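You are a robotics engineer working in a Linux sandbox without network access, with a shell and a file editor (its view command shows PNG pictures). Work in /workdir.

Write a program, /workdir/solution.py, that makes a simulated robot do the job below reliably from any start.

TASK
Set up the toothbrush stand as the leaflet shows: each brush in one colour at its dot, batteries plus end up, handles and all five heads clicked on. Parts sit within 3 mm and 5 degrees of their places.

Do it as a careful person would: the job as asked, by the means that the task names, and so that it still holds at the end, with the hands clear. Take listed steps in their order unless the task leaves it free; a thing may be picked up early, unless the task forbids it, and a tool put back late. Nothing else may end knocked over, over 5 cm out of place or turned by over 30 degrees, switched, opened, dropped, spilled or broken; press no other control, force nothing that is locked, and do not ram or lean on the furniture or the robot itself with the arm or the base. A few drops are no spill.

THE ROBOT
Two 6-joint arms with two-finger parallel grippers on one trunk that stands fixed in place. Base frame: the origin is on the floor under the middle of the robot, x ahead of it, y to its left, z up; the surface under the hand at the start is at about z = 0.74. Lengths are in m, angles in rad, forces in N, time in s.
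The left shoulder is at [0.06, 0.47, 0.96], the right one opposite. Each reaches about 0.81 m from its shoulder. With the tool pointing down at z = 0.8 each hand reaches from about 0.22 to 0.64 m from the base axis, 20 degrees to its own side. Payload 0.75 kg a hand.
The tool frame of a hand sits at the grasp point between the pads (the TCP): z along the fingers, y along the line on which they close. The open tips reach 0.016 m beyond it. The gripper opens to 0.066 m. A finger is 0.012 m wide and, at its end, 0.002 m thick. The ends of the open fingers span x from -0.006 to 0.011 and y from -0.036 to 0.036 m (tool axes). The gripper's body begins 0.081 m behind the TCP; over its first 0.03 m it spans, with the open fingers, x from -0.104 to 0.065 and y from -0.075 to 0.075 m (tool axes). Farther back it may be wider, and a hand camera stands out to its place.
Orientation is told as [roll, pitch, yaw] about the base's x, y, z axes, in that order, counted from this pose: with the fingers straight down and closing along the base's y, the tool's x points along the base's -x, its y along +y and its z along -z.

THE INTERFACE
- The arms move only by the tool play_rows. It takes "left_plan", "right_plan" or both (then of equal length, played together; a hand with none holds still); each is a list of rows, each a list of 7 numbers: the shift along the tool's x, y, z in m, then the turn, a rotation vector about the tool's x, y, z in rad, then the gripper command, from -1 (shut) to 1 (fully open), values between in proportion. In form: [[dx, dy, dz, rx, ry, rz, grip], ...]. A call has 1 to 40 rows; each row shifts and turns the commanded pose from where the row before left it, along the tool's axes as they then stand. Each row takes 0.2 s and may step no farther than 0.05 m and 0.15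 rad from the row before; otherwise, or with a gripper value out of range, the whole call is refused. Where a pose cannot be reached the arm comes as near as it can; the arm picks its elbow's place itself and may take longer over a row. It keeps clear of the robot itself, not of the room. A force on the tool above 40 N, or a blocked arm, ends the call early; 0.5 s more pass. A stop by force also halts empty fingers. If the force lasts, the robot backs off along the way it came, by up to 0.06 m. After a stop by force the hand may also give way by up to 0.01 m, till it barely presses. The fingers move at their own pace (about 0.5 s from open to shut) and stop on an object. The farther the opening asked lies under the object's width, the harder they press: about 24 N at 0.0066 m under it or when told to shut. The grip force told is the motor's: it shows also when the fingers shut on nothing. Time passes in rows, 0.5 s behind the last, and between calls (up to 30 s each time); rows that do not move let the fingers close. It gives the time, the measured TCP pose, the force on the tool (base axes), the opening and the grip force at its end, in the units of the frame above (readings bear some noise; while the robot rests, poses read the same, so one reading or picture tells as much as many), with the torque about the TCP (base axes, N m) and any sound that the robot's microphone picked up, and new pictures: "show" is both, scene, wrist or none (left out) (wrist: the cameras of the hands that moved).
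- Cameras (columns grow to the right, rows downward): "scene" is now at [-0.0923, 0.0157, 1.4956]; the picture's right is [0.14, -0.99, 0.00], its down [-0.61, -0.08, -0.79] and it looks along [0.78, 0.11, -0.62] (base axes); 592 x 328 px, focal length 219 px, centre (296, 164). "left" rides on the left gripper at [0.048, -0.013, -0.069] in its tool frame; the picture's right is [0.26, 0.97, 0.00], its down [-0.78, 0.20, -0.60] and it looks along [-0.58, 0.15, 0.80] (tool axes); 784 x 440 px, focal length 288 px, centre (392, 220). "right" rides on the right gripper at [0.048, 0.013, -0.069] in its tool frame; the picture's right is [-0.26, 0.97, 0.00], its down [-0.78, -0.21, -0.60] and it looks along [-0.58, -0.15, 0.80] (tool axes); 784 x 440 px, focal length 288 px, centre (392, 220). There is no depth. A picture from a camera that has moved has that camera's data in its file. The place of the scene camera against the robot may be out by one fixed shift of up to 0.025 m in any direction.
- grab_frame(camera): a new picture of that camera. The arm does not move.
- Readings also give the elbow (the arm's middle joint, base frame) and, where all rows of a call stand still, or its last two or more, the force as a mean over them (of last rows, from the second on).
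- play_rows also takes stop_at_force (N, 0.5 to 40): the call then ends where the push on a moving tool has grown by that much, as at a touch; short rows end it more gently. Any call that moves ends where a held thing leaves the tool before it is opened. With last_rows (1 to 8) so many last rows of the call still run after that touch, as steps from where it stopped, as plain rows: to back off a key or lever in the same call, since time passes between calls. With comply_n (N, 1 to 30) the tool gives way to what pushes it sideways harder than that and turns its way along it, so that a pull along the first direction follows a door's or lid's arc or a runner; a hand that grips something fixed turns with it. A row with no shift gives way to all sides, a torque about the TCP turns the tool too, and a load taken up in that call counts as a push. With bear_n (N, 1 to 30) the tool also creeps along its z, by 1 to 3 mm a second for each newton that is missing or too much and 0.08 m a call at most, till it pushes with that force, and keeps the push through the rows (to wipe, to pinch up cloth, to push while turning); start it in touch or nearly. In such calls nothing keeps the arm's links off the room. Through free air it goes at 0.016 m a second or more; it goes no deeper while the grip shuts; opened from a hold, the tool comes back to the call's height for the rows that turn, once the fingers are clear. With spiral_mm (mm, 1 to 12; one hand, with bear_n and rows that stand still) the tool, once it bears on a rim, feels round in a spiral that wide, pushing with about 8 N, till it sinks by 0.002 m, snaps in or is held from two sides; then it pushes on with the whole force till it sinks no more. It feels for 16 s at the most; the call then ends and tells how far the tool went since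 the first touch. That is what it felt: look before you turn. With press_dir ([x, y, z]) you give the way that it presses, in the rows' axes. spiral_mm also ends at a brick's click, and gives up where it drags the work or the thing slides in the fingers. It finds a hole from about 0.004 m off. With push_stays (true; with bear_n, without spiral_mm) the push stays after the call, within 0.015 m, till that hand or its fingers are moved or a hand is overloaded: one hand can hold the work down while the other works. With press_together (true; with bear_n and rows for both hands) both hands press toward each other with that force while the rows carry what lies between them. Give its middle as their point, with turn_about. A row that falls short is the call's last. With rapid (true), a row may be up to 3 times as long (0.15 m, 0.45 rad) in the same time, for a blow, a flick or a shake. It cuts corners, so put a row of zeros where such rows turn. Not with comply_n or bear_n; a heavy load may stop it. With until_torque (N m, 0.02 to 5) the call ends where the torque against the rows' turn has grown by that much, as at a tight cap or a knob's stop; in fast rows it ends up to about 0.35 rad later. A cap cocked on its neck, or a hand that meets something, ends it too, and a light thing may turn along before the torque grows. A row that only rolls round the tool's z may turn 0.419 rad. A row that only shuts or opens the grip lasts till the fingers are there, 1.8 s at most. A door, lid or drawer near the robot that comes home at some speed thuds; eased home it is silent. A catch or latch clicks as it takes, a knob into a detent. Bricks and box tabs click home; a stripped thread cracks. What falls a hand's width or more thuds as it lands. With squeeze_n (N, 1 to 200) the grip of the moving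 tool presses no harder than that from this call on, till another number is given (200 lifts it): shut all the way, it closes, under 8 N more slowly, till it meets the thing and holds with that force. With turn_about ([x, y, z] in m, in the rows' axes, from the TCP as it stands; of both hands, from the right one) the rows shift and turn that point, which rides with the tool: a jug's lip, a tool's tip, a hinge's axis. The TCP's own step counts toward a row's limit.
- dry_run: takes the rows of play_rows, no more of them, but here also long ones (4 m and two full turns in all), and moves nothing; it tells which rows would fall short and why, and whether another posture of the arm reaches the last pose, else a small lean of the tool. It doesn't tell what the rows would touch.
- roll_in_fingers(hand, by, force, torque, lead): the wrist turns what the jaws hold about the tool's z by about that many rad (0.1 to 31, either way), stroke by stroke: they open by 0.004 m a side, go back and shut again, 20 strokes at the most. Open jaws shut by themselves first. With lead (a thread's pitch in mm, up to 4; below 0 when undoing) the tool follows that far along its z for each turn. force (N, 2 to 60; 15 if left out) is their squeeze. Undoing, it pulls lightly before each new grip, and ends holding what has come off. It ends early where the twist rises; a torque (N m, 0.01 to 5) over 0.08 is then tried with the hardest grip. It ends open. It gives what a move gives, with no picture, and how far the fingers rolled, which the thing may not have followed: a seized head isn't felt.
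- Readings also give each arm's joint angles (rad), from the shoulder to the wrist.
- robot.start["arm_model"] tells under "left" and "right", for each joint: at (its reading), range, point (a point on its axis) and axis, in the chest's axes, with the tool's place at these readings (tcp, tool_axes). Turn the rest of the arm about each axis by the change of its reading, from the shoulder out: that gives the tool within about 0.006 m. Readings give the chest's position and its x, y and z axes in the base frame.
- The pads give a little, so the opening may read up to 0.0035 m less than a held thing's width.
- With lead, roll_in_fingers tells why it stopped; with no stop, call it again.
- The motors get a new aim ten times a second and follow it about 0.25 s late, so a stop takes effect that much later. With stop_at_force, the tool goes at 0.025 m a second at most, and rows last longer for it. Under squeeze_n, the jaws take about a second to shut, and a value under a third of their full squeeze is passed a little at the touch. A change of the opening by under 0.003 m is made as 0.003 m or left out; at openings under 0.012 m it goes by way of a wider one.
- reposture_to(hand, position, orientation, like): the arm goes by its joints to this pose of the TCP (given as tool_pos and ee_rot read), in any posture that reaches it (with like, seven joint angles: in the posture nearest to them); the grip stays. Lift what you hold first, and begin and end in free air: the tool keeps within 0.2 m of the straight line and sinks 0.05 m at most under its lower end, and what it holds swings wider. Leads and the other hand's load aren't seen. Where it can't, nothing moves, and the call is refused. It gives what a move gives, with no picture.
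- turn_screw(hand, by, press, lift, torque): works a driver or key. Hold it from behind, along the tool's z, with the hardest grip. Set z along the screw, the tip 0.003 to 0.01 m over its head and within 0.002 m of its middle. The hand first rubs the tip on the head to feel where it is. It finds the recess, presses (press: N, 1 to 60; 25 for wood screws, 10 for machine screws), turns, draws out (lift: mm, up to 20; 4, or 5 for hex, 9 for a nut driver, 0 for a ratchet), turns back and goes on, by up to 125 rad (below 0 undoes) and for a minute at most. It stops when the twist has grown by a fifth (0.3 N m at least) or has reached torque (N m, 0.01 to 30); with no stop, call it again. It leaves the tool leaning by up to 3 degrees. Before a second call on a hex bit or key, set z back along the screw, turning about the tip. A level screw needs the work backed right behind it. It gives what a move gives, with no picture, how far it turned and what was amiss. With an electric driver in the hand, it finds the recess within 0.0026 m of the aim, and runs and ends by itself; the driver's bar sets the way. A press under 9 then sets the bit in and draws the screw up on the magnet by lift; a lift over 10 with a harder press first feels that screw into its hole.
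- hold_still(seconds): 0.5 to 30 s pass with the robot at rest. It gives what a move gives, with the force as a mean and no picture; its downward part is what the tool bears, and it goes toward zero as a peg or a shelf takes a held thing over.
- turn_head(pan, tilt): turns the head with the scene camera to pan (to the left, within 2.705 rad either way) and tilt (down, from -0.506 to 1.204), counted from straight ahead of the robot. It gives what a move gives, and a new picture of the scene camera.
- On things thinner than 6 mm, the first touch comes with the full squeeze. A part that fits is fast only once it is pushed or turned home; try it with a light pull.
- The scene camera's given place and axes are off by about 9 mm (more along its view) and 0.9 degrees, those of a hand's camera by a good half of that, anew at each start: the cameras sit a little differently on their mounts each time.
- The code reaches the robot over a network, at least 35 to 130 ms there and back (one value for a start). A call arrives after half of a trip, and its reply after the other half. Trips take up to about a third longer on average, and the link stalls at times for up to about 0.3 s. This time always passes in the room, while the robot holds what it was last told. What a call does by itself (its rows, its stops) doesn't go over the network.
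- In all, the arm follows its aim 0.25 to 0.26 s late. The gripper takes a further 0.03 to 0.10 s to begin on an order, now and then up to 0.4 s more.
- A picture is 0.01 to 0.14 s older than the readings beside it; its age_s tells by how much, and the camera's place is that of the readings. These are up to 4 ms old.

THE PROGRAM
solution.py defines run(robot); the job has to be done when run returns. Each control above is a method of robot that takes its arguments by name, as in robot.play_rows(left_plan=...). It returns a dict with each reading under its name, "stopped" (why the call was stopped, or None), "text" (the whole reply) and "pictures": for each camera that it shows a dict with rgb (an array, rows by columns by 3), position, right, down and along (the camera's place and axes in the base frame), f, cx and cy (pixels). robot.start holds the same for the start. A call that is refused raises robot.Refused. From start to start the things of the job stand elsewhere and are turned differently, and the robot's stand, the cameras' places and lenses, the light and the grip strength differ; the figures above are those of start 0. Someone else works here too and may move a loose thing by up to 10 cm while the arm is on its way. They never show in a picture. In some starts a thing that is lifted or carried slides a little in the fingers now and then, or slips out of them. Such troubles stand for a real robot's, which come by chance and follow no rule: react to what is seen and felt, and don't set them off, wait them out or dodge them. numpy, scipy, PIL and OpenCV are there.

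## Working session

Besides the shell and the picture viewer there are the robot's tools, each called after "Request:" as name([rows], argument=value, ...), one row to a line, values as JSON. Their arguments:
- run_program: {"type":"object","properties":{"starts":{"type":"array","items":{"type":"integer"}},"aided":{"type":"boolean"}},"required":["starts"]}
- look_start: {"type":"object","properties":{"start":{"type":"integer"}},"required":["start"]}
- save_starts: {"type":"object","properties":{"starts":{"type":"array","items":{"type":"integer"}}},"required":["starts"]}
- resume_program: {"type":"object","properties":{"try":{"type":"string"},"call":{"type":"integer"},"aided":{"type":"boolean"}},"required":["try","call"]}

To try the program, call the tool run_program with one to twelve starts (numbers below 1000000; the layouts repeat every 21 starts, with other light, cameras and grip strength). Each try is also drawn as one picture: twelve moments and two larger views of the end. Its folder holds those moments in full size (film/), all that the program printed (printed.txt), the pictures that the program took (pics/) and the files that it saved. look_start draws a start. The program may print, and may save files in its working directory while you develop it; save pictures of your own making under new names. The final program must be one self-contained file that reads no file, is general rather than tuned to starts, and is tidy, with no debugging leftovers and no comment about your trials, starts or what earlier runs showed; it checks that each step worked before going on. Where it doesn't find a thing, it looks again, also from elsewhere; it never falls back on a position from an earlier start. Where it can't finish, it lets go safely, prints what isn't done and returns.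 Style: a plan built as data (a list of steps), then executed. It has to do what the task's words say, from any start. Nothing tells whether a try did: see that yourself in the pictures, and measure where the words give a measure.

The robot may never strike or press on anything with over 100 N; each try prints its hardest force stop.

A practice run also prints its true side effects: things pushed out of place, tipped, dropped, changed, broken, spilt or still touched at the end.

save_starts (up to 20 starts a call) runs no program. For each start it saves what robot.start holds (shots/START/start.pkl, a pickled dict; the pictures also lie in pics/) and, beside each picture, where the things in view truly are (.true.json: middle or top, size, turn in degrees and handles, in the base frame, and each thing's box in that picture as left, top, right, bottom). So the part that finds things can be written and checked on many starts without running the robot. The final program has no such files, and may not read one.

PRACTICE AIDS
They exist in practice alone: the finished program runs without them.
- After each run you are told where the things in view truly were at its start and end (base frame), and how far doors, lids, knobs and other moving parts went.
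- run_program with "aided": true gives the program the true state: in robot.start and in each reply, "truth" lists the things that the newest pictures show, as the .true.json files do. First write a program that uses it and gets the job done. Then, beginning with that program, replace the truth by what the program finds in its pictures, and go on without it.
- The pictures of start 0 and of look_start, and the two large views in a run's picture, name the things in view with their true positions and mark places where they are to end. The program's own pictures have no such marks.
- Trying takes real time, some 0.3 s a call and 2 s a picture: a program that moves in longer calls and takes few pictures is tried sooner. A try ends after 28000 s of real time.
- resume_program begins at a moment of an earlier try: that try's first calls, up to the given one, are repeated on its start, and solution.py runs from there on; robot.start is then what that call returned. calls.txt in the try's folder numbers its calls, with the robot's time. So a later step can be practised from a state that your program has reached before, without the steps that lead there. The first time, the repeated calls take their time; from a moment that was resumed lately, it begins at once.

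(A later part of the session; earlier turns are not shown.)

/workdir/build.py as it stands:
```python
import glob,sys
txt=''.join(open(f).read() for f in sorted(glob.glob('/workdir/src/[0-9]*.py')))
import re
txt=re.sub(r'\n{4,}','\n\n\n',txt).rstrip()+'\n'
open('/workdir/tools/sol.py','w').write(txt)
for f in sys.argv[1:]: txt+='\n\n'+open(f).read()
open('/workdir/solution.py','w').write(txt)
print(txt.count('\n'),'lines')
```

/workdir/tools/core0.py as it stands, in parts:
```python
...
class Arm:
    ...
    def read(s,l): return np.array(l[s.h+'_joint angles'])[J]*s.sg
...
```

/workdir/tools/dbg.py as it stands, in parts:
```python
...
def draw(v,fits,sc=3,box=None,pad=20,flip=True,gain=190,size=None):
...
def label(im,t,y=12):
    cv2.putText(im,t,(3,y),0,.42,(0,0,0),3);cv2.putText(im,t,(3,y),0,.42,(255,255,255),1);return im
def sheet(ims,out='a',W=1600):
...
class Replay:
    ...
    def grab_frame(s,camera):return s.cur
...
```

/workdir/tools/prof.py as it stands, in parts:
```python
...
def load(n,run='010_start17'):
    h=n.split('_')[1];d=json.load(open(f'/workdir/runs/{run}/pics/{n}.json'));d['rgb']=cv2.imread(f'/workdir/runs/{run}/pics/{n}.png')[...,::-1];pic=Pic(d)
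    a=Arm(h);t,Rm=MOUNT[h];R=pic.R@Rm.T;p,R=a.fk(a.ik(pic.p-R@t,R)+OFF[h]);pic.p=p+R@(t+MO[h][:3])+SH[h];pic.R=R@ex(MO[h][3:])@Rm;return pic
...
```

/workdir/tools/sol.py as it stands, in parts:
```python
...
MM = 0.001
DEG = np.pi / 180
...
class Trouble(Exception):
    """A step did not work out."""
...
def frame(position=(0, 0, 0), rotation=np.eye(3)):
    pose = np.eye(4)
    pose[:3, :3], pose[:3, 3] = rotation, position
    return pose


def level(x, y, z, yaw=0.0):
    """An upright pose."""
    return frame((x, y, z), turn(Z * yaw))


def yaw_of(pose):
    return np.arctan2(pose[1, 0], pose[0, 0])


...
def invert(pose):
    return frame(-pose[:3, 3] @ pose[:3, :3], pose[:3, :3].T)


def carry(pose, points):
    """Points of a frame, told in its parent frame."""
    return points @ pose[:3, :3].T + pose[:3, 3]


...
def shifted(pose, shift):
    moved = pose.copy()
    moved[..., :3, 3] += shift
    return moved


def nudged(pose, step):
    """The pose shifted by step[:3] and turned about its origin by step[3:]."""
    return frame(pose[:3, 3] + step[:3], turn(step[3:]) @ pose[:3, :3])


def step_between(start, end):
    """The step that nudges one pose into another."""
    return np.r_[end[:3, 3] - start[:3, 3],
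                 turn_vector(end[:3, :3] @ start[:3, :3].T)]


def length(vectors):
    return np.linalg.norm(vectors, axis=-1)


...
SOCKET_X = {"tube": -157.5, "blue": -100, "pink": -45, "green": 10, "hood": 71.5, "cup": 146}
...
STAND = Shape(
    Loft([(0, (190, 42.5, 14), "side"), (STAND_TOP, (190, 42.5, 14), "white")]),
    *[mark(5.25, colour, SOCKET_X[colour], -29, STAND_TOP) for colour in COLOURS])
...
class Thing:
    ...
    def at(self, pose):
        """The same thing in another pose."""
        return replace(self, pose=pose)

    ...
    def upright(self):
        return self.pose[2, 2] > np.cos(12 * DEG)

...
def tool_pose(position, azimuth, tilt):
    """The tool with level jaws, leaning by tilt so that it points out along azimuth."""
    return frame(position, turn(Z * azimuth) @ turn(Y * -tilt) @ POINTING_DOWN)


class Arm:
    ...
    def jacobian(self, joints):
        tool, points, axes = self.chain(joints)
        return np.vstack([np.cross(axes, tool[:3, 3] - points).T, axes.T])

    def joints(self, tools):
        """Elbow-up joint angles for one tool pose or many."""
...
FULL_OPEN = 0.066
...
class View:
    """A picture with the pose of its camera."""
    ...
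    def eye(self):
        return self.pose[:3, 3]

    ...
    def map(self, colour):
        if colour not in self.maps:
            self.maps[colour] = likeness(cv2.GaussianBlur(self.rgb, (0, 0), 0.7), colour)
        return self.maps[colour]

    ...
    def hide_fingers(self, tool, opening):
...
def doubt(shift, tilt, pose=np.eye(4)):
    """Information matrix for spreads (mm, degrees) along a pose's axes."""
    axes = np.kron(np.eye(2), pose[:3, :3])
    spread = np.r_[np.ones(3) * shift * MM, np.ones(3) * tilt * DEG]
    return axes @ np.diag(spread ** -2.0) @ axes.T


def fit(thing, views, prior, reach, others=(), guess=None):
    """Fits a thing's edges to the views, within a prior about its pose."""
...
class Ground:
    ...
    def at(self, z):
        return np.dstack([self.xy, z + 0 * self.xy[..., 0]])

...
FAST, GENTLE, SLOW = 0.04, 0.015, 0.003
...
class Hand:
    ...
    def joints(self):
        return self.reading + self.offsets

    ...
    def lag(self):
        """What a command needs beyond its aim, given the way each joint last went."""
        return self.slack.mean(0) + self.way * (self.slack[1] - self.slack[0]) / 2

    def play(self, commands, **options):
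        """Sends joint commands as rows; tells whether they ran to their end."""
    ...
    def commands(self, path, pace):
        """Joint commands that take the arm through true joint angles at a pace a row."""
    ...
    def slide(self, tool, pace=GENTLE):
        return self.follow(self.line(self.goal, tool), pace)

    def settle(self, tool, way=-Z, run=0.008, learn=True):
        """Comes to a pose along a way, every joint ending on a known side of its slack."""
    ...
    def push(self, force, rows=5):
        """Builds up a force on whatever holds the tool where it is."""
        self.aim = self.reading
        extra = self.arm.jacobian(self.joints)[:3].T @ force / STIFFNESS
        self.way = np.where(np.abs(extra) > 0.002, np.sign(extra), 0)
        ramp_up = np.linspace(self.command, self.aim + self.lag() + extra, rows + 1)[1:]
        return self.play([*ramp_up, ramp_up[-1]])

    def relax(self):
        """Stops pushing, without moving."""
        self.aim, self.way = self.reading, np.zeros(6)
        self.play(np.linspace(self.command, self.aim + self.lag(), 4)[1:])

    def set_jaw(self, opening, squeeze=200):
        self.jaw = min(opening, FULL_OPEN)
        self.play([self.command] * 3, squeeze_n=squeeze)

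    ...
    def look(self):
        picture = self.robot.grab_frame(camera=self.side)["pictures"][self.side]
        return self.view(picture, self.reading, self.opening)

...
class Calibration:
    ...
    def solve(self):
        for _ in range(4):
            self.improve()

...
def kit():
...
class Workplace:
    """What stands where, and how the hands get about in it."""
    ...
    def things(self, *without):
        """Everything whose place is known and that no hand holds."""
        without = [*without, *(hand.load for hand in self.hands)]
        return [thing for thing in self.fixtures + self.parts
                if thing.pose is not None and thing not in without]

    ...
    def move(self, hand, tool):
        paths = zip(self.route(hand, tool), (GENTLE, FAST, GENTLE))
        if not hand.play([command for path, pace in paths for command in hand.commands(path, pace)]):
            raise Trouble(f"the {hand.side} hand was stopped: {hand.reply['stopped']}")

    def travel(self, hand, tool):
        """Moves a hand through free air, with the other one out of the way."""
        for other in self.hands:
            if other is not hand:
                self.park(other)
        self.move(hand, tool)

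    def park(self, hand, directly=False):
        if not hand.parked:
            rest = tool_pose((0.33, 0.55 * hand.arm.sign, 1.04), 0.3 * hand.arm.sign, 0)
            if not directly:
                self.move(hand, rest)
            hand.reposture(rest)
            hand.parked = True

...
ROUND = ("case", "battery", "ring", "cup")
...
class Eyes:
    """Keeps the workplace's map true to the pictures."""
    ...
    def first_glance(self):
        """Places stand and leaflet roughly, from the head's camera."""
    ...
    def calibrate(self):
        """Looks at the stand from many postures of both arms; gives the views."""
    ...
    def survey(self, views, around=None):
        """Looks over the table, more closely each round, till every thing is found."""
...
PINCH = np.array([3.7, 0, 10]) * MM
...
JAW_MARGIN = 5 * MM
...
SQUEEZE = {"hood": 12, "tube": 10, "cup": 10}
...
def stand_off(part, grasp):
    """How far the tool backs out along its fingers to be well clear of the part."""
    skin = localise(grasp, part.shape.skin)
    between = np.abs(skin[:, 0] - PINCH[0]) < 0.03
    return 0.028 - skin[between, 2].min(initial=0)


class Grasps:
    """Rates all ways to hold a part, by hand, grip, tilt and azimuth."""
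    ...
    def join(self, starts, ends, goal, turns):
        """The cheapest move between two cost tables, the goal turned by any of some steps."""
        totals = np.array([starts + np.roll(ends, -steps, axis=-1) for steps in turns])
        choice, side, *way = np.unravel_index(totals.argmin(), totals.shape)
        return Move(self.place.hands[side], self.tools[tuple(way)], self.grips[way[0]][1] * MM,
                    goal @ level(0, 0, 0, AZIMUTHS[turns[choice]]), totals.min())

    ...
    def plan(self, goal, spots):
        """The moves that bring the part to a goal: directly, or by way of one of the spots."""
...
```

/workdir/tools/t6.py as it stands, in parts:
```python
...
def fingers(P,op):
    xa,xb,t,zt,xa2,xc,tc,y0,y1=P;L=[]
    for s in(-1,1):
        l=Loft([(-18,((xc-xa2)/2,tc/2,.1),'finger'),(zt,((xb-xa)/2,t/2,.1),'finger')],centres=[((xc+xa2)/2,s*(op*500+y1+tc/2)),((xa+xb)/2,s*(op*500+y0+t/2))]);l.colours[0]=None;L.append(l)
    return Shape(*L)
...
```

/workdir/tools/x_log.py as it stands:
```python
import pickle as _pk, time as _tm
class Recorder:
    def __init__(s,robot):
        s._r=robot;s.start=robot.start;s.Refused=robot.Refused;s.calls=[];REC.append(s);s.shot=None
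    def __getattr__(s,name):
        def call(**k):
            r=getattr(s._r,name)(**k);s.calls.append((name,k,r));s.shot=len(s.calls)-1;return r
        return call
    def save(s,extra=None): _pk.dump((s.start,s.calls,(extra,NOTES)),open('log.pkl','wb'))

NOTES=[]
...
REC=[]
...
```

View /workdir/view/a.png

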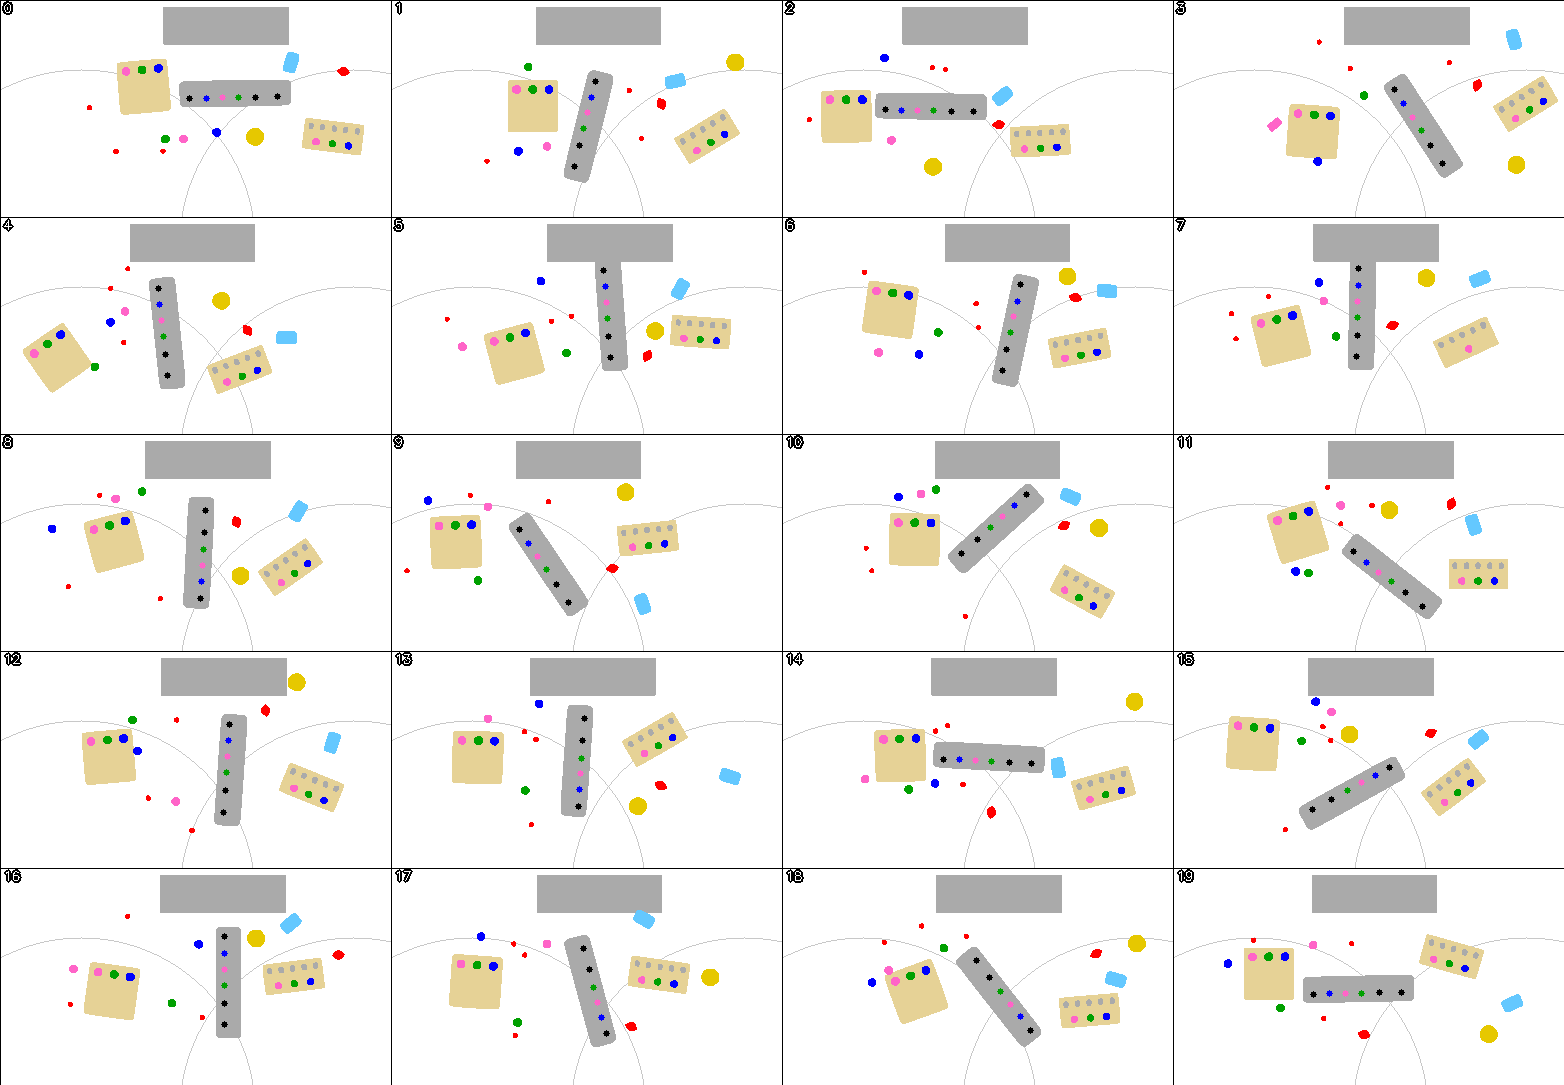

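```bash
cd /workdir/src; cat > 80_work.py <<'E'


# ------------------------------------------------------------ handling parts

IN_THE_FINGERS = ((2, 0.3, 2), (0.6, 4, 1.5))


@dataclass
class Seat:
    """Where a part goes: a pose on a base, and how deep it plugs in to get there."""
    base: Thing
    pose: np.ndarray
    depth: float
    force: float = 0


class Fitter:
    """Picks parts up and puts them where they go."""

    def __init__(self, place, eyes):
        self.place, self.eyes = place, eyes

    def pick(self, part, move):
        place, hand = self.place, move.hand
        back = frame(-Z * stand_off(part, move.grasp))
        hand.jaw = FULL_OPEN
        place.travel(hand, part.pose @ move.grasp @ back @ frame(-Z * 0.01))
        for spread, reach in ((6, 26), (2, 8)):
            tool = part.pose @ move.grasp
            hand.settle(tool @ back, tool[:3, 2])
            view = hand.look()
            found = fit(part, [view], doubt((spread, spread, spread / 2), (0.7, 0.7, 6)), reach,
                        place.things(part))
            NOTE("pre", part, view, found, step_between(part.pose, found.pose))
            if found.match < 0.4:
                raise Trouble(f"the {part.name} is not where it was")
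            part.pose = self.resting(part, found.pose)
        tool = part.pose @ move.grasp
        hand.set_jaw(move.width + 2 * JAW_MARGIN)
        hand.slide(tool @ frame(-Z * 0.008), 0.008)
        hand.settle(tool, tool[:3, 2])
        miss = step_between(tool, hand.tool)
        hand.set_jaw(0, SQUEEZE.get(part.kind, 200))
        hand.play([hand.command] * 3)
        print(" grip", (miss * 1e3).round(1), round(hand.opening / MM, 1), hand.reply[hand.side + "_finger_force"])
        hand.load, hand.hold = part, invert(move.grasp)
        hand.hold[[0, 2], 3] = (invert(hand.tool) @ part.pose)[[0, 2], 3]
        hand.slide(shifted(hand.goal, Z * 0.02), SLOW)
        hand.slide(shifted(hand.goal, Z * 0.02))
        self.see_load(hand, hand.look())

    @staticmethod
    def resting(part, pose):
        """A fitted pose, made level again if the part stands upright."""
        if not part.upright:
            return pose
        middle = carry(pose, part.shape.middle)
        level_pose = level(0, 0, 0, yaw_of(part.pose if part.kind in ROUND else pose))
        return shifted(level_pose, middle - carry(level_pose, part.shape.middle))

    def see_load(self, hand, view, reach=12):
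        """Fits the held part, which tells how it lies in the fingers."""
        pose = view.tool @ hand.hold
        lever = np.eye(6)
        lever[:3, 3:] = np.cross(np.eye(3), pose[:3, 3] - carry(view.tool, PINCH)).T
        prior = lever.T @ doubt(*IN_THE_FINGERS, view.tool) @ lever
        found = fit(hand.load.at(pose), [view], prior, reach)
        NOTE("held", hand.load, view, found, step_between(hand.hold, invert(view.tool) @ found.pose))
        hand.hold = invert(view.tool) @ found.pose
        return found

    def see_seat(self, hand, view, seat, spread):
        """Where a seat is, as the hand's camera has it."""
        place, held = self.place, hand.load.at(view.tool @ hand.hold)
        others = [*place.things(), held]
        stand = place.stand.at(self.drift @ place.stand.pose)
        found = fit(stand, [view], doubt(spread, 0.4), 4 * spread, others)
        NOTE("stand", stand, view, found, step_between(stand.pose, found.pose))
        self.drift = found.pose @ invert(place.stand.pose)
        pose = self.drift @ seat.base.pose
        if seat.base is not place.stand:
            others = [thing.at(self.drift @ thing.pose) for thing in place.things(seat.base)]
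            found = fit(seat.base.at(pose), [view], doubt((1, 1, 0.7), (1, 1, 3)), 8, [*others, held])
            NOTE("base", seat.base, view, found, step_between(pose, found.pose))
            pose = found.pose
        return pose @ seat.pose

    def align(self, hand, seat, goal, gap):
        """Steers the held part to a height over its seat; gives the tool's pose there."""
        part, self.drift = hand.load, np.eye(4)
        lift = Z * (seat.depth + gap)
        turned = invert(seat.base.pose @ seat.pose) @ goal
        tool = shifted(goal, lift) @ invert(hand.hold)
        self.place.travel(hand, shifted(tool, Z * 0.012))
        for attempt in range(6):
            hand.settle(tool, learn=attempt == 0, run=0.008 if attempt == 0 else 0.004)
            view = hand.look()
            self.see_load(hand, view, 5)
            target = shifted(self.see_seat(hand, view, seat, 5 if attempt == 0 else 1.5) @ turned, lift)
            held = view.tool @ hand.hold
            if part.kind in ROUND:
                target = target @ level(0, 0, 0, yaw_of(invert(target) @ held))
            miss = step_between(held, target)
            print(" miss", (miss[:3] / MM).round(2), (miss[3:] / DEG).round(1))
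            if length(miss[:2]) < 0.35 * MM and abs(miss[2]) < 2 * MM and length(miss[3:]) < 1.5 * DEG:
                break
            tool = nudged(tool, step_between(view.tool, target @ invert(hand.hold)))
        return tool, miss

    def release(self, hand, width):
        part, tool = hand.load, hand.tool
        hand.set_jaw(width + 2 * JAW_MARGIN)
        back = frame(-Z * stand_off(part, invert(hand.hold)))
        hand.load = None
        hand.slide(hand.goal @ back, 0.008)
E
python - <<'E'
s=open('/workdir/tools/x_log.py').read()
if 'def NOTE' not in s:
    s+='''
NOTES=[]
def NOTE(tag,thing,view,found,step):
    print(f'  {tag} {thing.name} m{found.match:.2f} n{found.count}',(step[:3]*1e3).round(1),(step[3:]/DEG).round(1))
    NOTES.append((tag,thing.name,REC[0].shot,view.pose,view.tool,view.opening,view.hand.white.copy(),found.pose))
REC=[]
def told(r,name):
    return [(t['centre'],t['yaw'],t['tilt']) for t in r.get('truth') or [] if name(t['name'])]
'''
    s=s.replace("s.calls=[]","s.calls=[];REC.append(s);s.shot=None").replace("s.calls.append((name,k,r));return r","s.calls.append((name,k,r));s.shot=len(s.calls)-1;return r").replace("(s.start,s.calls,extra)","(s.start,s.calls,(extra,NOTES))")
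    open('/workdir/tools/x_log.py','w').write(s)
E
cd ..; cat > tools/x3.py <<'E'
def lower(hand,tool,upto,step=.004):
    z0=hand.tool[2,3];out=[]
    for d in np.arange(step,upto+1e-6,step):
        hand.slide(shifted(tool,-Z*d),SLOW);hand.play([hand.command]*2)
        s=' '.join(w for w in('click','thud','snap','crack') if w in hand.sounds)
        out.append(f"{d*1e3:.0f}:{(z0-hand.tool[2,3])*1e3:.1f}({hand.reply[hand.side+'_wrist_force'][2]:.0f}){s}")
        if d-(z0-hand.tool[2,3])>.006 or hand.reply['stopped']:break
    print(' down',*out)
def run(robot):
    robot=Recorder(robot);w=Workplace(robot);e=Eyes(w);f=Fitter(w,e);np.set_printoptions(precision=2,suppress=True,linewidth=190)
    try:
        for h in w.hands:w.park(h,True)
        e.first_glance();views=e.calibrate();print(e.survey(views))
        by=lambda n:[p for p in w.parts if p.name==n and not p.seated]
        for colour in ('blue','pink'):
            case=by(colour+' case')[0];bat=min(by('battery'),key=lambda p:p.pose[0,3]);han=by(colour+' handle')[0]
            for part,seat in[(case,Seat(w.stand,level(SOCKET_X[colour]*MM,0,.010),.017)),(bat,Seat(case,level(0,0,.003),.041)),(han,Seat(case,level(0,0,.036),.017))]:
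                if part is han:case.pose=level(*case.pose[:3,3],yaw_of(w.stand.pose))
                m=Grasps(w,part).plan(seat.base.pose@seat.pose,[])[0];print(part.name,m.hand.side,round(m.cost,1),np.degrees(np.arccos(-m.grasp[2,2])).round());hand=m.hand
                f.pick(part,m);tool,miss=f.align(hand,seat,m.goal,.006)
                lower(hand,tool,seat.depth+.025);r=robot.grab_frame(camera=hand.side);print(told(r,lambda n:part.kind in n and (colour in n or n=='battery')))
                if part is han:
                    for F in(10,18,26):
                        hand.push(-Z*F);print(F,hand.tool[:3,3]*1e3,hand.reply[hand.side+'_wrist_force'],'click' in hand.sounds,hand.reply['stopped'])
                    r=robot.grab_frame(camera=hand.side);print(told(r,lambda n:colour in n))
                hand.relax();f.release(hand,m.width);part.pose=m.goal;part.seated=True
                r=robot.grab_frame(camera=hand.side);print(told(r,lambda n:part.kind in n and (colour in n or n=='battery') or 'stand' in n))
    finally:robot.save([(t.name,t.pose) for t in w.things()])
E
python build.py tools/x_log.py tools/x3.py
```

```text
1660 lines
```

Request:
run_program(starts=[2], aided=true)

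```text
start 2: the program crashed; ended at 331 s after 237 calls; force stops 0; side effects: none; picture: runs/015_start2/film.png
truly, at the start (base frame, m): toothbrush stand middle [0.533, 0.236, 0.759], turned -91.0 degrees; blue battery case middle [0.7, 0.397, 0.762], turned 162.0 degrees; battery middle [0.487, 0.656, 0.765], turned 27.0 degrees; blue marker ring middle [0.392, -0.198, 0.764], turned 93.0 degrees; pink battery case middle [0.416, 0.373, 0.762], turned 43.0 degrees; battery middle [0.666, 0.232, 0.765], turned -161.0 degrees; pink marker ring middle [0.386, -0.086, 0.764], turned 93.0 degrees; battery middle [0.66, 0.186, 0.765], turned -25.0 degrees; green marker ring middle [0.389, -0.142, 0.764], turned 93.0 degrees; dust hood middle [0.569, -0.011, 0.782], turned -142.0 degrees; rinsing cup middle [0.325, 0.229, 0.781], turned -55.0 degrees; toothpaste tube middle [0.47, 0.002, 0.801], turned 95.0 degrees; blue brush handle middle [0.557, 0.473, 0.8], turned -89.0 degrees; pink brush handle middle [0.556, 0.585, 0.8], turned -89.0 degrees; green brush handle middle [0.556, 0.529, 0.8], turned -89.0 degrees; brush head middle [0.439, -0.059, 0.788], turned -87.0 degrees
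truly, at the end (base frame, m): toothbrush stand middle [0.533, 0.236, 0.759], turned -91.0 degrees; pink battery case middle [0.393, 0.421, 0.762], turned 23.0 degrees; dust hood middle [0.569, -0.011, 0.782], turned -142.0 degrees; rinsing cup middle [0.325, 0.229, 0.781], turned -55.0 degrees; toothpaste tube middle [0.47, 0.002, 0.801], turned 95.0 degrees; blue brush handle middle [0.536, 0.336, 0.84], turned -87.0 degrees; pink brush handle middle [0.556, 0.585, 0.8], turned -89.0 degrees; green brush handle middle [0.556, 0.529, 0.8], turned -89.0 degrees; brush head middle [0.439, -0.059, 0.788], turned -87.0 degrees; brush head middle [0.441, -0.099, 0.788], turned -87.0 degrees; brush head middle [0.444, -0.139, 0.788], turned -87.0 degrees; brush head middle [0.446, -0.179, 0.788], turned -87.0 degrees; brush head middle [0.448, -0.219, 0.788], turned -87.0 degrees; handle board middle [0.498, 0.528, 0.749], turned -89.0 degrees

 grip [-0.3  0.5  0.3  3.9  4.9 -1.1] 23.5 32.7
  held blue handle m0.35 n227 [-0.1  0.9  2.8] [ 0.2  1.  -0.2]
  held blue handle m0.35 n213 [-0.2  0.2  0.1] [-0.2 -0.4  0.8]
  stand stand m0.79 n106 [ 0.7 -0.9  0.3] [-0.  0. -0.]
  base blue case m0.21 n24 [-0.  -0.3  0.1] [ 0.1  0.2 -0. ]
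 miss [ 1.64 -0.25  0.44] [0.7 0.6 0.8]
  held blue handle m0.43 n212 [-0.   0.3  0.1] [-0.3  0.   1.3]
  stand stand m0.80 n109 [0.3 0.9 0.2] [-0.   0.1  0. ]
  base blue case m0.25 n25 [-0.  -0.4  0.1] [ 0.1  0.3 -0. ]
 miss [-0.91 -0.7  -0.31] [-0.3  0.9  0.8]
  held blue handle m0.51 n215 [-0.   0.2  0.1] [-0.2  0.   0.8]
  stand stand m0.81 n108 [ 0.3  0.4 -0.2] [0. 0. 0.]
  base blue case m0.35 n23 [-0.5 -0.1 -0. ] [-0.  -0.2  0. ]
 miss [0.92 0.7  1.7 ] [-0.2 -0.5  1. ]
  held blue handle m0.51 n213 [-0.   0.1 -0. ] [-0.  -0.1  0.3]
  stand stand m0.84 n115 [-1.4 -0.  -0.5] [-0.   0.1 -0. ]
  base blue case m0.27 n28 [-0.2 -0.4  0. ] [ 0.2  0.1 -0. ]
 miss [-1.84  0.11 -1.79] [0.3 0.7 0.2]
  held blue handle m0.51 n213 [-0.  0. -0.] [-0.  -0.1  0.1]
  stand stand m0.82 n115 [ 0.2  0.1 -0.4] [0.  0.1 0. ]
  base blue case m0.32 n24 [-0.3 -0.  -0.1] [-0.1  0.   0. ]
 miss [ 0.44 -0.05  1.46] [-0.3 -0.  -0. ]
  held blue handle m0.52 n213 [0. 0. 0.] [-0.  0.  0.]
  stand stand m0.84 n118 [-0.4 -0.7  0.4] [-0.1  0.1 -0. ]
  base blue case m0.31 n28 [-0.3 -0.4  0. ] [ 0.2  0.2 -0. ]
 miss [-1.6   1.37 -1.94] [0.3 0.4 0.3]
 down 4:6.0(1) 8:10.5(2) 12:13.4(2) 16:14.7(6) 20:15.0(10) 24:24.5(2) 28:26.1(6) 32:26.0(11)
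[([0.536, 0.338, 0.841], -88.0, 2)]
10 [538.49 345.29 865.31] [-2.8, 0.2, 16.4] False None
18 [538.69 345.87 864.25] [-0.6, -0.5, 26.2] False None
26 [538.36 344.8  863.79] [3.9, -0.5, 37.7] False None
[([0.536, 0.337, 0.772], 81.0, 1), ([0.392, -0.198, 0.764], 93.0, 0), ([0.536, 0.337, 0.84], -87.0, 1)]
[([0.533, 0.236, 0.759], -91.0, 0), ([0.536, 0.336, 0.84], -87.0, 0)]
pink case left 0.5 8.0
  pre pink case m0.00 n92 [0. 0. 0.] [0. 0. 0.]
Traceback (most recent call last):
  File "solution.py", line 1652, in run
    f.pick(part,m);tool,miss=f.align(hand,seat,m.goal,.006)
    ~~~~~~^^^^^^^^
  File "solution.py", line 1532, in pick
    raise Trouble(f"the {part.name} is not where it was")
<run_path>.Trouble: the pink case is not where it was
```

```bash
cd /workdir/tools; head -75 ../runs/015_start2/printed.txt | cut -c1-170; cat >> dbg.py <<'E'
def noted(run):
    r=Replay(run);K={p.name:p for p in kit()};K['stand']=Thing('stand','stand',STAND,'white');out={}
    for tag,name,i,pose,tool,op,white,fp in r.extra[1]:
        if i not in out:
            v=View(list(r.calls[i][2]['pictures'].values())[0],pose,white);v.tool=tool;v.opening=op;v.hide_fingers(tool,op);v.reply=r.calls[i][2];out[i]=(v,[])
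        out[i][1].append((tag,K[name].at(fp)))
    return r,out
def refit(v,L,reach=3):return [fit(t,[v],doubt(1e-3,1e-3),reach,[u for _,u in L]) for _,t in L]
E
cat > t12.py <<'E'
from dbg import *
import sys
r,N=noted(sys.argv[1]);K=list(N);print([(j,[a+':'+t.name[-4:] for a,t in N[i][1]][0]) for j,i in enumerate(K)] if len(sys.argv)<3 else '')
if len(sys.argv)>2:sheet([label(draw(N[K[j]][0],refit(*N[K[j]]),box=(232,40,552,400),sc=1.66),str(j)) for j in map(int,sys.argv[2:])])
E
python t12.py 015_start2
```

```text
True
blue case left 0.9 24.0
  pre blue case m0.97 n94 [ 1.6  1.4 -1.9] [ 0.3 -0.9 -1.1]
  pre blue case m0.98 n95 [ 0.1 -0.6 -0.2] [ 0.1 -0.9 -0.6]
 grip [-0.6 -0.5 -0.4  3.9  6.7 -1.3] 24.4 33.2
  held blue case m0.69 n81 [-1.5  0.2  1. ] [ 0.1  1.4 -0.2]
  held blue case m0.37 n87 [-0.  -0.  -0.9] [-0.  -3.6  0.1]
  stand stand m0.90 n124 [ 0.9  0.2 -0.1] [-0.1  0.   0. ]
 miss [ 1.6  -1.04 -1.25] [ 3.4  0.1 -0. ]
  held blue case m0.32 n85 [-0.2 -0.  -0.1] [-0.  -1.1  0.1]
  stand stand m0.90 n126 [-0.1 -0.1  0.5] [ 0.  -0.  -0.1]
 miss [-1.62  0.57 -0.38] [ 1.1  0.5 -0. ]
  held blue case m0.32 n85 [-0.  0. -0.] [-0.  -0.3  0.1]
  stand stand m0.90 n123 [ 0.   0.  -0.2] [-0.1  0.   0.1]
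 miss [-0.21 -0.63  0.75] [ 0.4 -0.1  0. ]
  held blue case m0.33 n85 [ 0.1  0.  -0.1] [-0.   0.1  0.1]
  stand stand m0.89 n123 [-0.3  0.  -0.8] [ 0.   0.  -0.1]
 miss [ 0.64  1.21 -0.04] [ 0. -0.  0.]
  held blue case m0.32 n85 [-0.1  0.   0.1] [-0.  -0.1  0. ]
  stand stand m0.90 n124 [-0.4  0.1 -0.2] [ 0.  0. -0.]
 miss [-0.3  -0.88  0.03] [ 0.2 -0.2  0. ]
  held blue case m0.33 n85 [ 0.  0. -0.] [-0.   0.   0.1]
  stand stand m0.90 n123 [ 0.7 -0.   0.7] [-0.   0.   0.1]
 miss [-0.29 -0.32 -0.24] [-0.1  0.3 -0. ]
 down 4:4.1(0) 8:8.7(1) 12:12.0(2) 16:15.5(2) 20:19.9(2) 24:23.3(2) 28:24.1(7) 32:25.0(12)
[([0.535, 0.335, 0.773], 78.0, 3)]
[([0.533, 0.236, 0.759], -91.0, 0), ([0.535, 0.337, 0.772], 78.0, 0)]
battery left 1.6 8.0
  pre battery m0.58 n89 [ 0.3  0.6 -1.8] [ 0.4 -0.1  0.1]
  pre battery m0.56 n93 [-0.4 -0.  -0.1] [0.5 0.  0. ]
 grip [ 0.7 -0.1  1.8 -3.3 -2.1  2.1] 12.8 33.4
  held battery m0.60 n74 [-1.7  0.6  0.8] [ 0.3 -0.5 -0.4]
  held battery m0.34 n84 [ 1.6 -0.3 -1.8] [-0.2  1.   0.2]
  stand stand m0.59 n292 [ 0.5  0.4 -0. ] [0.1 0.2 0.1]
  base blue case m0.44 n40 [ 0.1  0.3 -0.4] [-0.1 -0.  -0. ]
 miss [ 3.67 -1.29 -0.59] [-1.  -0.7 -0. ]
  held battery m0.30 n85 [-0.6 -0.1 -0.2] [-0.1 -1.   0.1]
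  stand stand m0.59 n287 [-0.7 -0.3  0.1] [ 0.   0.1 -0.1]
  base blue case m0.58 n44 [-0.2  0.3 -0.4] [-0.2 -0.2  0. ]
 miss [-1.82  1.36 -0.34] [ 0.4  0.9 -0. ]
  held battery m0.32 n83 [-0.1 -0.  -0. ] [-0.  -0.2  0. ]
  stand stand m0.57 n285 [ 0.1 -0.3 -0.2] [-0.1  0.   0.1]
  base blue case m0.56 n43 [-0.2  0.3 -0.3] [-0.2 -0.1  0. ]
 miss [-2.12  0.26 -2.19] [ 0.3  0.7 -0. ]
  held battery m0.27 n85 [-0.3  0.  -0.1] [ 0.  -0.5 -0. ]
  stand stand m0.58 n292 [-0.3  0.3  0. ] [ 0.1 -0.  -0.1]
  base blue case m0.56 n43 [-0.1  0.3 -0.5] [-0.2 -0.1  0. ]
 miss [ 2.24 -0.36  1.46] [ 0.1  0.  -0. ]
  held battery m0.28 n84 [0.2 0.  0.1] [ 0.   0.3 -0. ]
  stand stand m0.56 n288 [-0.5 -0.3 -0.5] [-0.1  0.1  0.1]
  base blue case m0.50 n42 [-0.1  0.3 -0.4] [-0.2 -0.1  0. ]
 miss [ 0.78 -0.47  0.22] [-0.  -0.5  0. ]
  held battery m0.32 n85 [ 0.2  0.1 -0.2] [ 0.   0.1 -0. ]
  stand stand m0.58 n282 [0.1 0.3 0.3] [ 0.1  0.  -0.1]
  base blue case m0.53 n44 [-0.1  0.3 -0.5] [-0.2 -0.1  0. ]
 miss [-1.08  0.02  0.71] [-0.   0.2 -0. ]
 down 4:1.0(1) 8:5.1(1) 12:8.7(2) 16:12.6(2) 20:16.0(1) 24:19.7(1) 28:24.8(2) 32:27.2(1) 36:32.5(2) 40:36.2(1) 44:39.3(1) 48:43.1(7) 52:43.0(13)
[([0.536, 0.336, 0.772], 78.0, 1), ([0.537, 0.336, 0.783], -64.0, 1)]
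[([0.533, 0.236, 0.759], -91.0, 0), ([0.535, 0.336, 0.772], 78.0, 0), ([0.536, 0.336, 0.783], -64.0, 0), ([0.666, 0.232, 0.765], -161.0, 0)]
blue handle left 0.0 16.0
  pre blue handle m0.52 n130 [-0.2 -0.2  0.4] [-0.4 -0.   0. ]
  pre blue handle m0.47 n148 [-0.4 -0.  -0. ] [-0.5  0.1 -0.8]
 grip [-0.3  0.5  0.3  3.9  4.9 -1.1] 23.5 32.7
  held blue handle m0.35 n227 [-0.1  0.9  2.8] [ 0.2  1.  -0.2]
  held blue handle m0.35 n213 [-0.2  0.2  0.1] [-0.2 -0.4  0.8]
  stand stand m0.79 n106 [ 0.7 -0.9  0.3] [-0.  0. -0.]
  base blue case m0.21 n24 [-0.  -0.3  0.1] [ 0.1  0.2 -0. ]
 miss [ 1.64 -0.25  0.44] [0.7 0.6 0.8]
  held blue handle m0.43 n212 [-0.   0.3  0.1] [-0.3  0.   1.3]
  stand stand m0.80 n109 [0.3 0.9 0.2] [-0.   0.1  0. ]
  base blue case m0.25 n25 [-0.  -0.4  0.1] [ 0.1  0.3 -0. ]
 miss [-0.91 -0.7  -0.31] [-0.3  0.9  0.8]
  held blue handle m0.51 n215 [-0.   0.2  0.1] [-0.2  0.   0.8]
  stand stand m0.81 n108 [ 0.3  0.4 -0.2] [0. 0. 0.]
  base blue case m0.35 n23 [-0.5 -0.1 -0. ] [-0.  -0.2  0. ]
[(0, 'pre:case'), (1, 'pre:case'), (2, 'held:case'), (3, 'held:case'), (4, 'held:case'), (5, 'held:case'), (6, 'held:case'), (7, 'held:case'), (8, 'held:case'), (9, 'pre:tery'), (10, 'pre:tery'), (11, 'held:tery'), (12, 'held:tery'), (13, 'held:tery'), (14, 'held:tery'), (15, 'held:tery'), (16, 'held:tery'), (17, 'held:tery'), (18, 'pre:ndle'), (19, 'pre:ndle'), (20, 'held:ndle'), (21, 'held:ndle'), (22, 'held:ndle'), (23, 'held:ndle'), (24, 'held:ndle'), (25, 'held:ndle'), (26, 'held:ndle'), (27, 'pre:case')]
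```

```bash
cd /workdir/tools; python t12.py 015_start2 1 2 8 17 20 26
```

```text
(no output)
```

View /workdir/view/a.png

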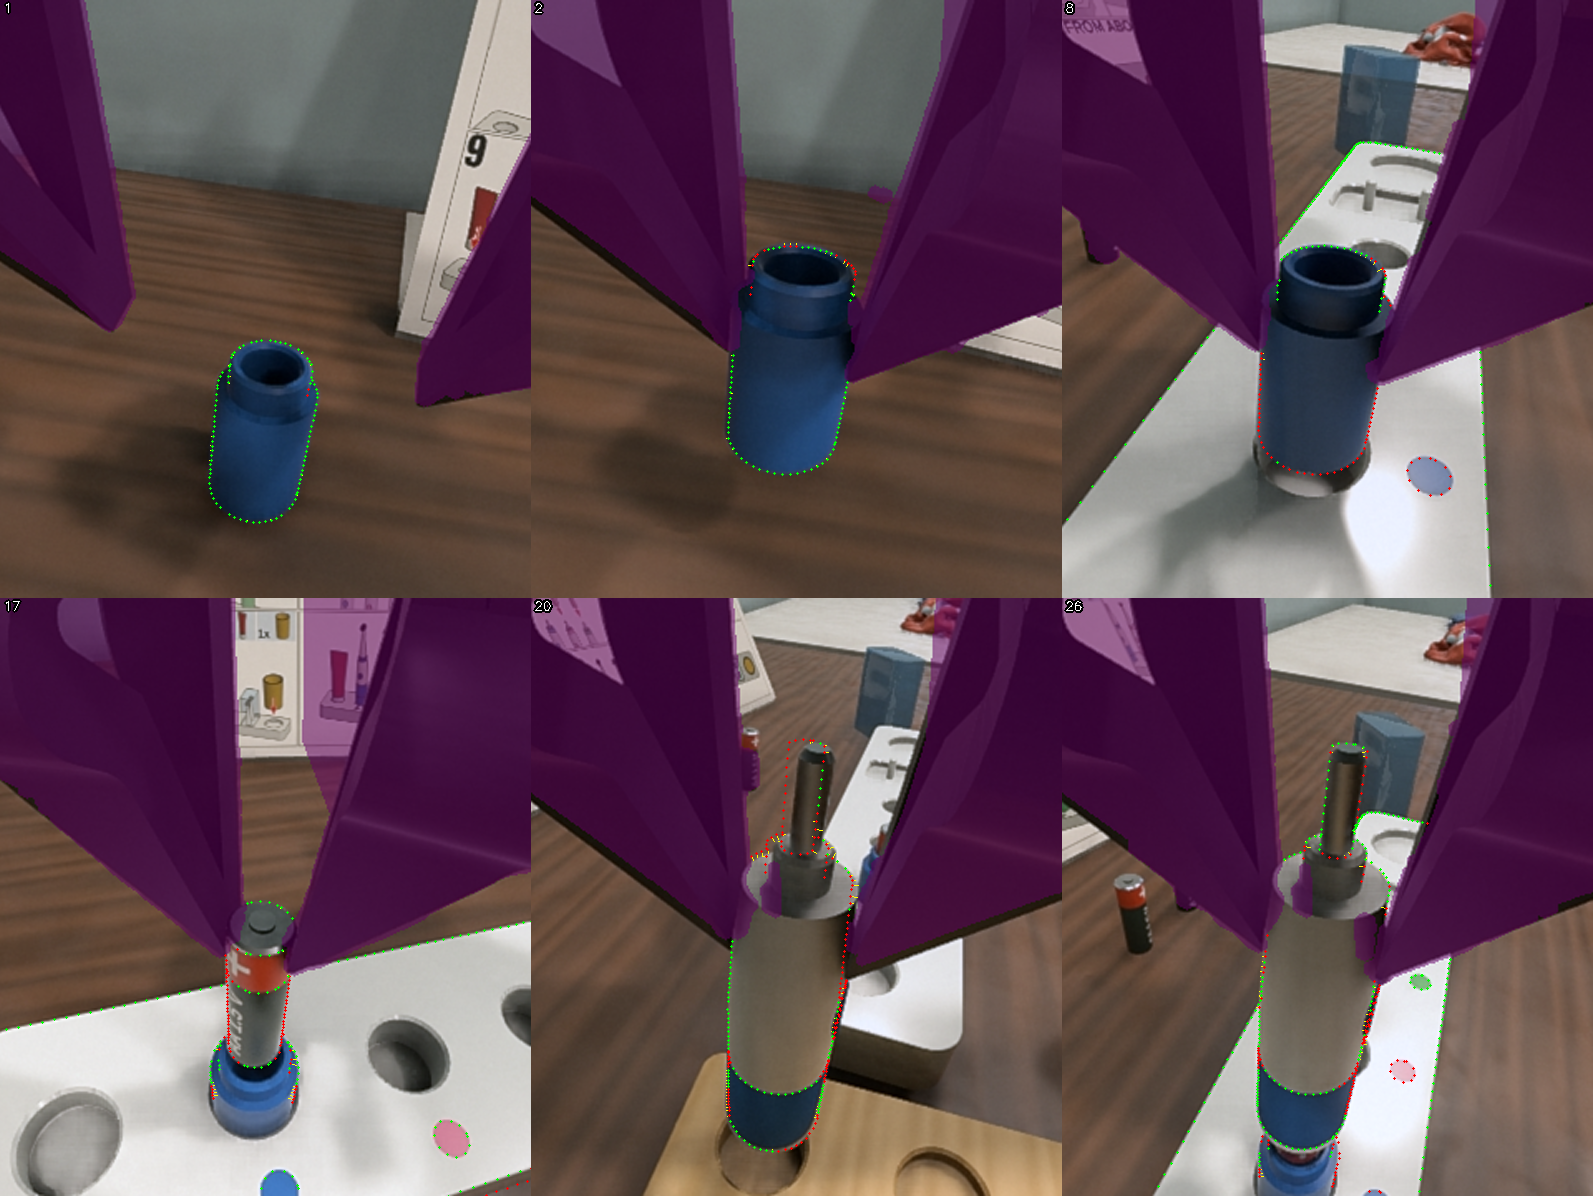

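```bash
cd /workdir/tools; cat > t13.py <<'E'
from dbg import *
r=Replay('015_start2');C=r.calls
print(C[-12][2].keys());print(C[-12][2]['text'][:900])
import collections
print(collections.Counter(l[:90] for c in C for l in c[2]['text'].split('\n') if 'ound' in l or 'heard' in l or 'lick' in l))
p=list([c for c in C if c[0]=='grab_frame'][-1][2]['pictures'].values())[0];print({k:v for k,v in p.items() if k!='rgb'})
_,N=noted('015_start2');K=list(N)
for i in range(K[11]-1,K[17]+1):
    c=C[i]
    if c[0]=='play_rows':print(i,len(c[1]['left_plan']),c[2]['t'],np.array(c[2]['left_tool_pos'])*1e3,np.array(c[2]['left_joint angles'])*1e3)
E
python t13.py
```

```text
dict_keys(['stopped', 'text', 'taken', 'truth', 'pictures'])
taken
Counter({'heard: snap': 1})
{'position': array([0.47, 0.4 , 0.88]), 'right': array([ 0.54, -0.84, -0.05]), 'down': array([-0.6 , -0.42,  0.68]), 'along': array([-0.59, -0.33, -0.74]), 'f': 287.8, 'cx': 392.0, 'cy': 220.0, 'age_s': 0.018}
137 2 212.5 [487.7 658.4 833.2] [-365.  494.    0. 1660. -150.  883.  684.]
139 26 218.5 [535.1 332.3 872.6] [ 284.  504.    0. 1489.   -5. 1028. -330.]
140 8 220.7 [534.3 333.9 858.4] [ 281.  522.    0. 1510.   -7.  991. -340.]
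142 7 222.9 [538.  332.8 857.9] [ 276.  525.    0. 1508.   12.  974. -347.]
144 7 225.1 [538.5 333.8 859.9] [ 274.  529.    0. 1494.   12.  993. -349.]
146 7 227.2 [535.3 334.  856.1] [ 278.  536.    0. 1494.    3. 1007. -339.]
148 7 229.4 [537.1 334.  857.4] [ 276.  541.    0. 1482.    7. 1018. -340.]
150 7 231.6 [538.4 333.5 856.5] [ 278.  538.    0. 1489.    2. 1000. -339.]
```

```bash
cd /workdir/tools; python - <<'E'
from dbg import *
r=Replay('015_start2')
for i,c in enumerate(r.calls):
    if 'heard' in c[2]['text']:print(i,c[0],[k for k in c[2] if 'left' not in k and 'right' not in k],c[2].get('heard'),c[2]['left_tool_pos'],r.calls[i-1][2]['left_tool_pos']);print(c[2]['text'][-400:])
E
cat > x4.py <<'E'
def settle2(self,tool,least,run,rows,wait,centre):
    goal=self.arm.joints(tool);rate=np.linalg.solve(self.arm.jacobian(goal),np.r_[-Z,0,0,0])
    sign=np.where(np.abs(rate)<0.15,1,np.sign(rate));back=goal-sign*np.maximum(np.abs(rate)*run,least)
    c=self.commands([back],GENTLE);c+=c[-1:]
    self.way=sign;self.aim=goal-self.offsets
    c+=list(np.linspace(back,goal,rows+1)[1:]-self.offsets+self.lag());c+=c[-1:]*wait
    self.way=np.where(np.abs(rate)<0.15,0,self.way) if not centre else np.zeros(6)
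    self.play(c+[self.aim+self.lag()]);return goal,sign
def run(robot):
    w=Workplace(robot);np.set_printoptions(precision=2,suppress=True,linewidth=190);rng=np.random.default_rng(0)
    for h in w.hands:w.park(h,True)
    for h,T in[(w.hands[0],tool_pose((.42,.05,.95),-.7,16*DEG)),(w.hands[1],tool_pose((.42,.02,.98),.5,28*DEG))]:
        w.travel(h,T)
        for k in range(3):h.settle(T)
        for par in[(.005,.004,2,2,0),(.012,.008,4,2,0),(.02,.012,6,2,0),(.02,.012,6,0,1),(.02,.012,12,2,0),(.035,.02,8,1,0)]:
            E=[];Q=[];D=[]
            for k in range(8):
                t=nudged(T,np.r_[rng.normal(size=3)*.0015,rng.normal(size=3)*.008]);g,s=settle2(h,t,*par)
                p=np.array(h.reply[h.side+'_tool_pos']);E.append(p-t[:3,3]);Q.append(h.reading-g)
                h.slide(shifted(t,-Z*.007),SLOW);h.play([h.command]*2);D.append(np.array(h.reply[h.side+'_tool_pos'])-p)
            print(h.side,par,'sd',np.std(E,0)*1e3,'q',np.std(Q,0)*1e3,'down',np.mean(D,0)*1e3,np.std(D,0)*1e3)
        print(s,h.slack*1e3)
E
cd ..; python build.py tools/x4.py
```

```text
227 play_rows ['stopped', 'text', 't', 'chest position', 'chest axes', 'head pan, tilt', 'heard', 'truth', 'pictures'] snap [0.5351, 0.3371, 0.863] [0.5351, 0.3368, 0.8638]
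03, -0.01, 0.02]
right_opening: 0.0661
right_finger_force: 0.2
right_joint angles: [-0.288, -0.246, 0.0, 1.916, -0.002, 1.485, 0.012]
right_elbow: [0.0451, -0.4662, 1.2651]
left joints allow a turn about the tool's z of: [1.396, -4.538]
chest position: [-0.0004, -0.0003, 0.9599]
chest axes: [[1.0, 0.0, 0.0004], [0.0, 1.0, 0.0003], [-0.0004, -0.0003, 1.0]]
head pan, tilt: [0.002, 0.801]
heard: snap
1635 lines
```

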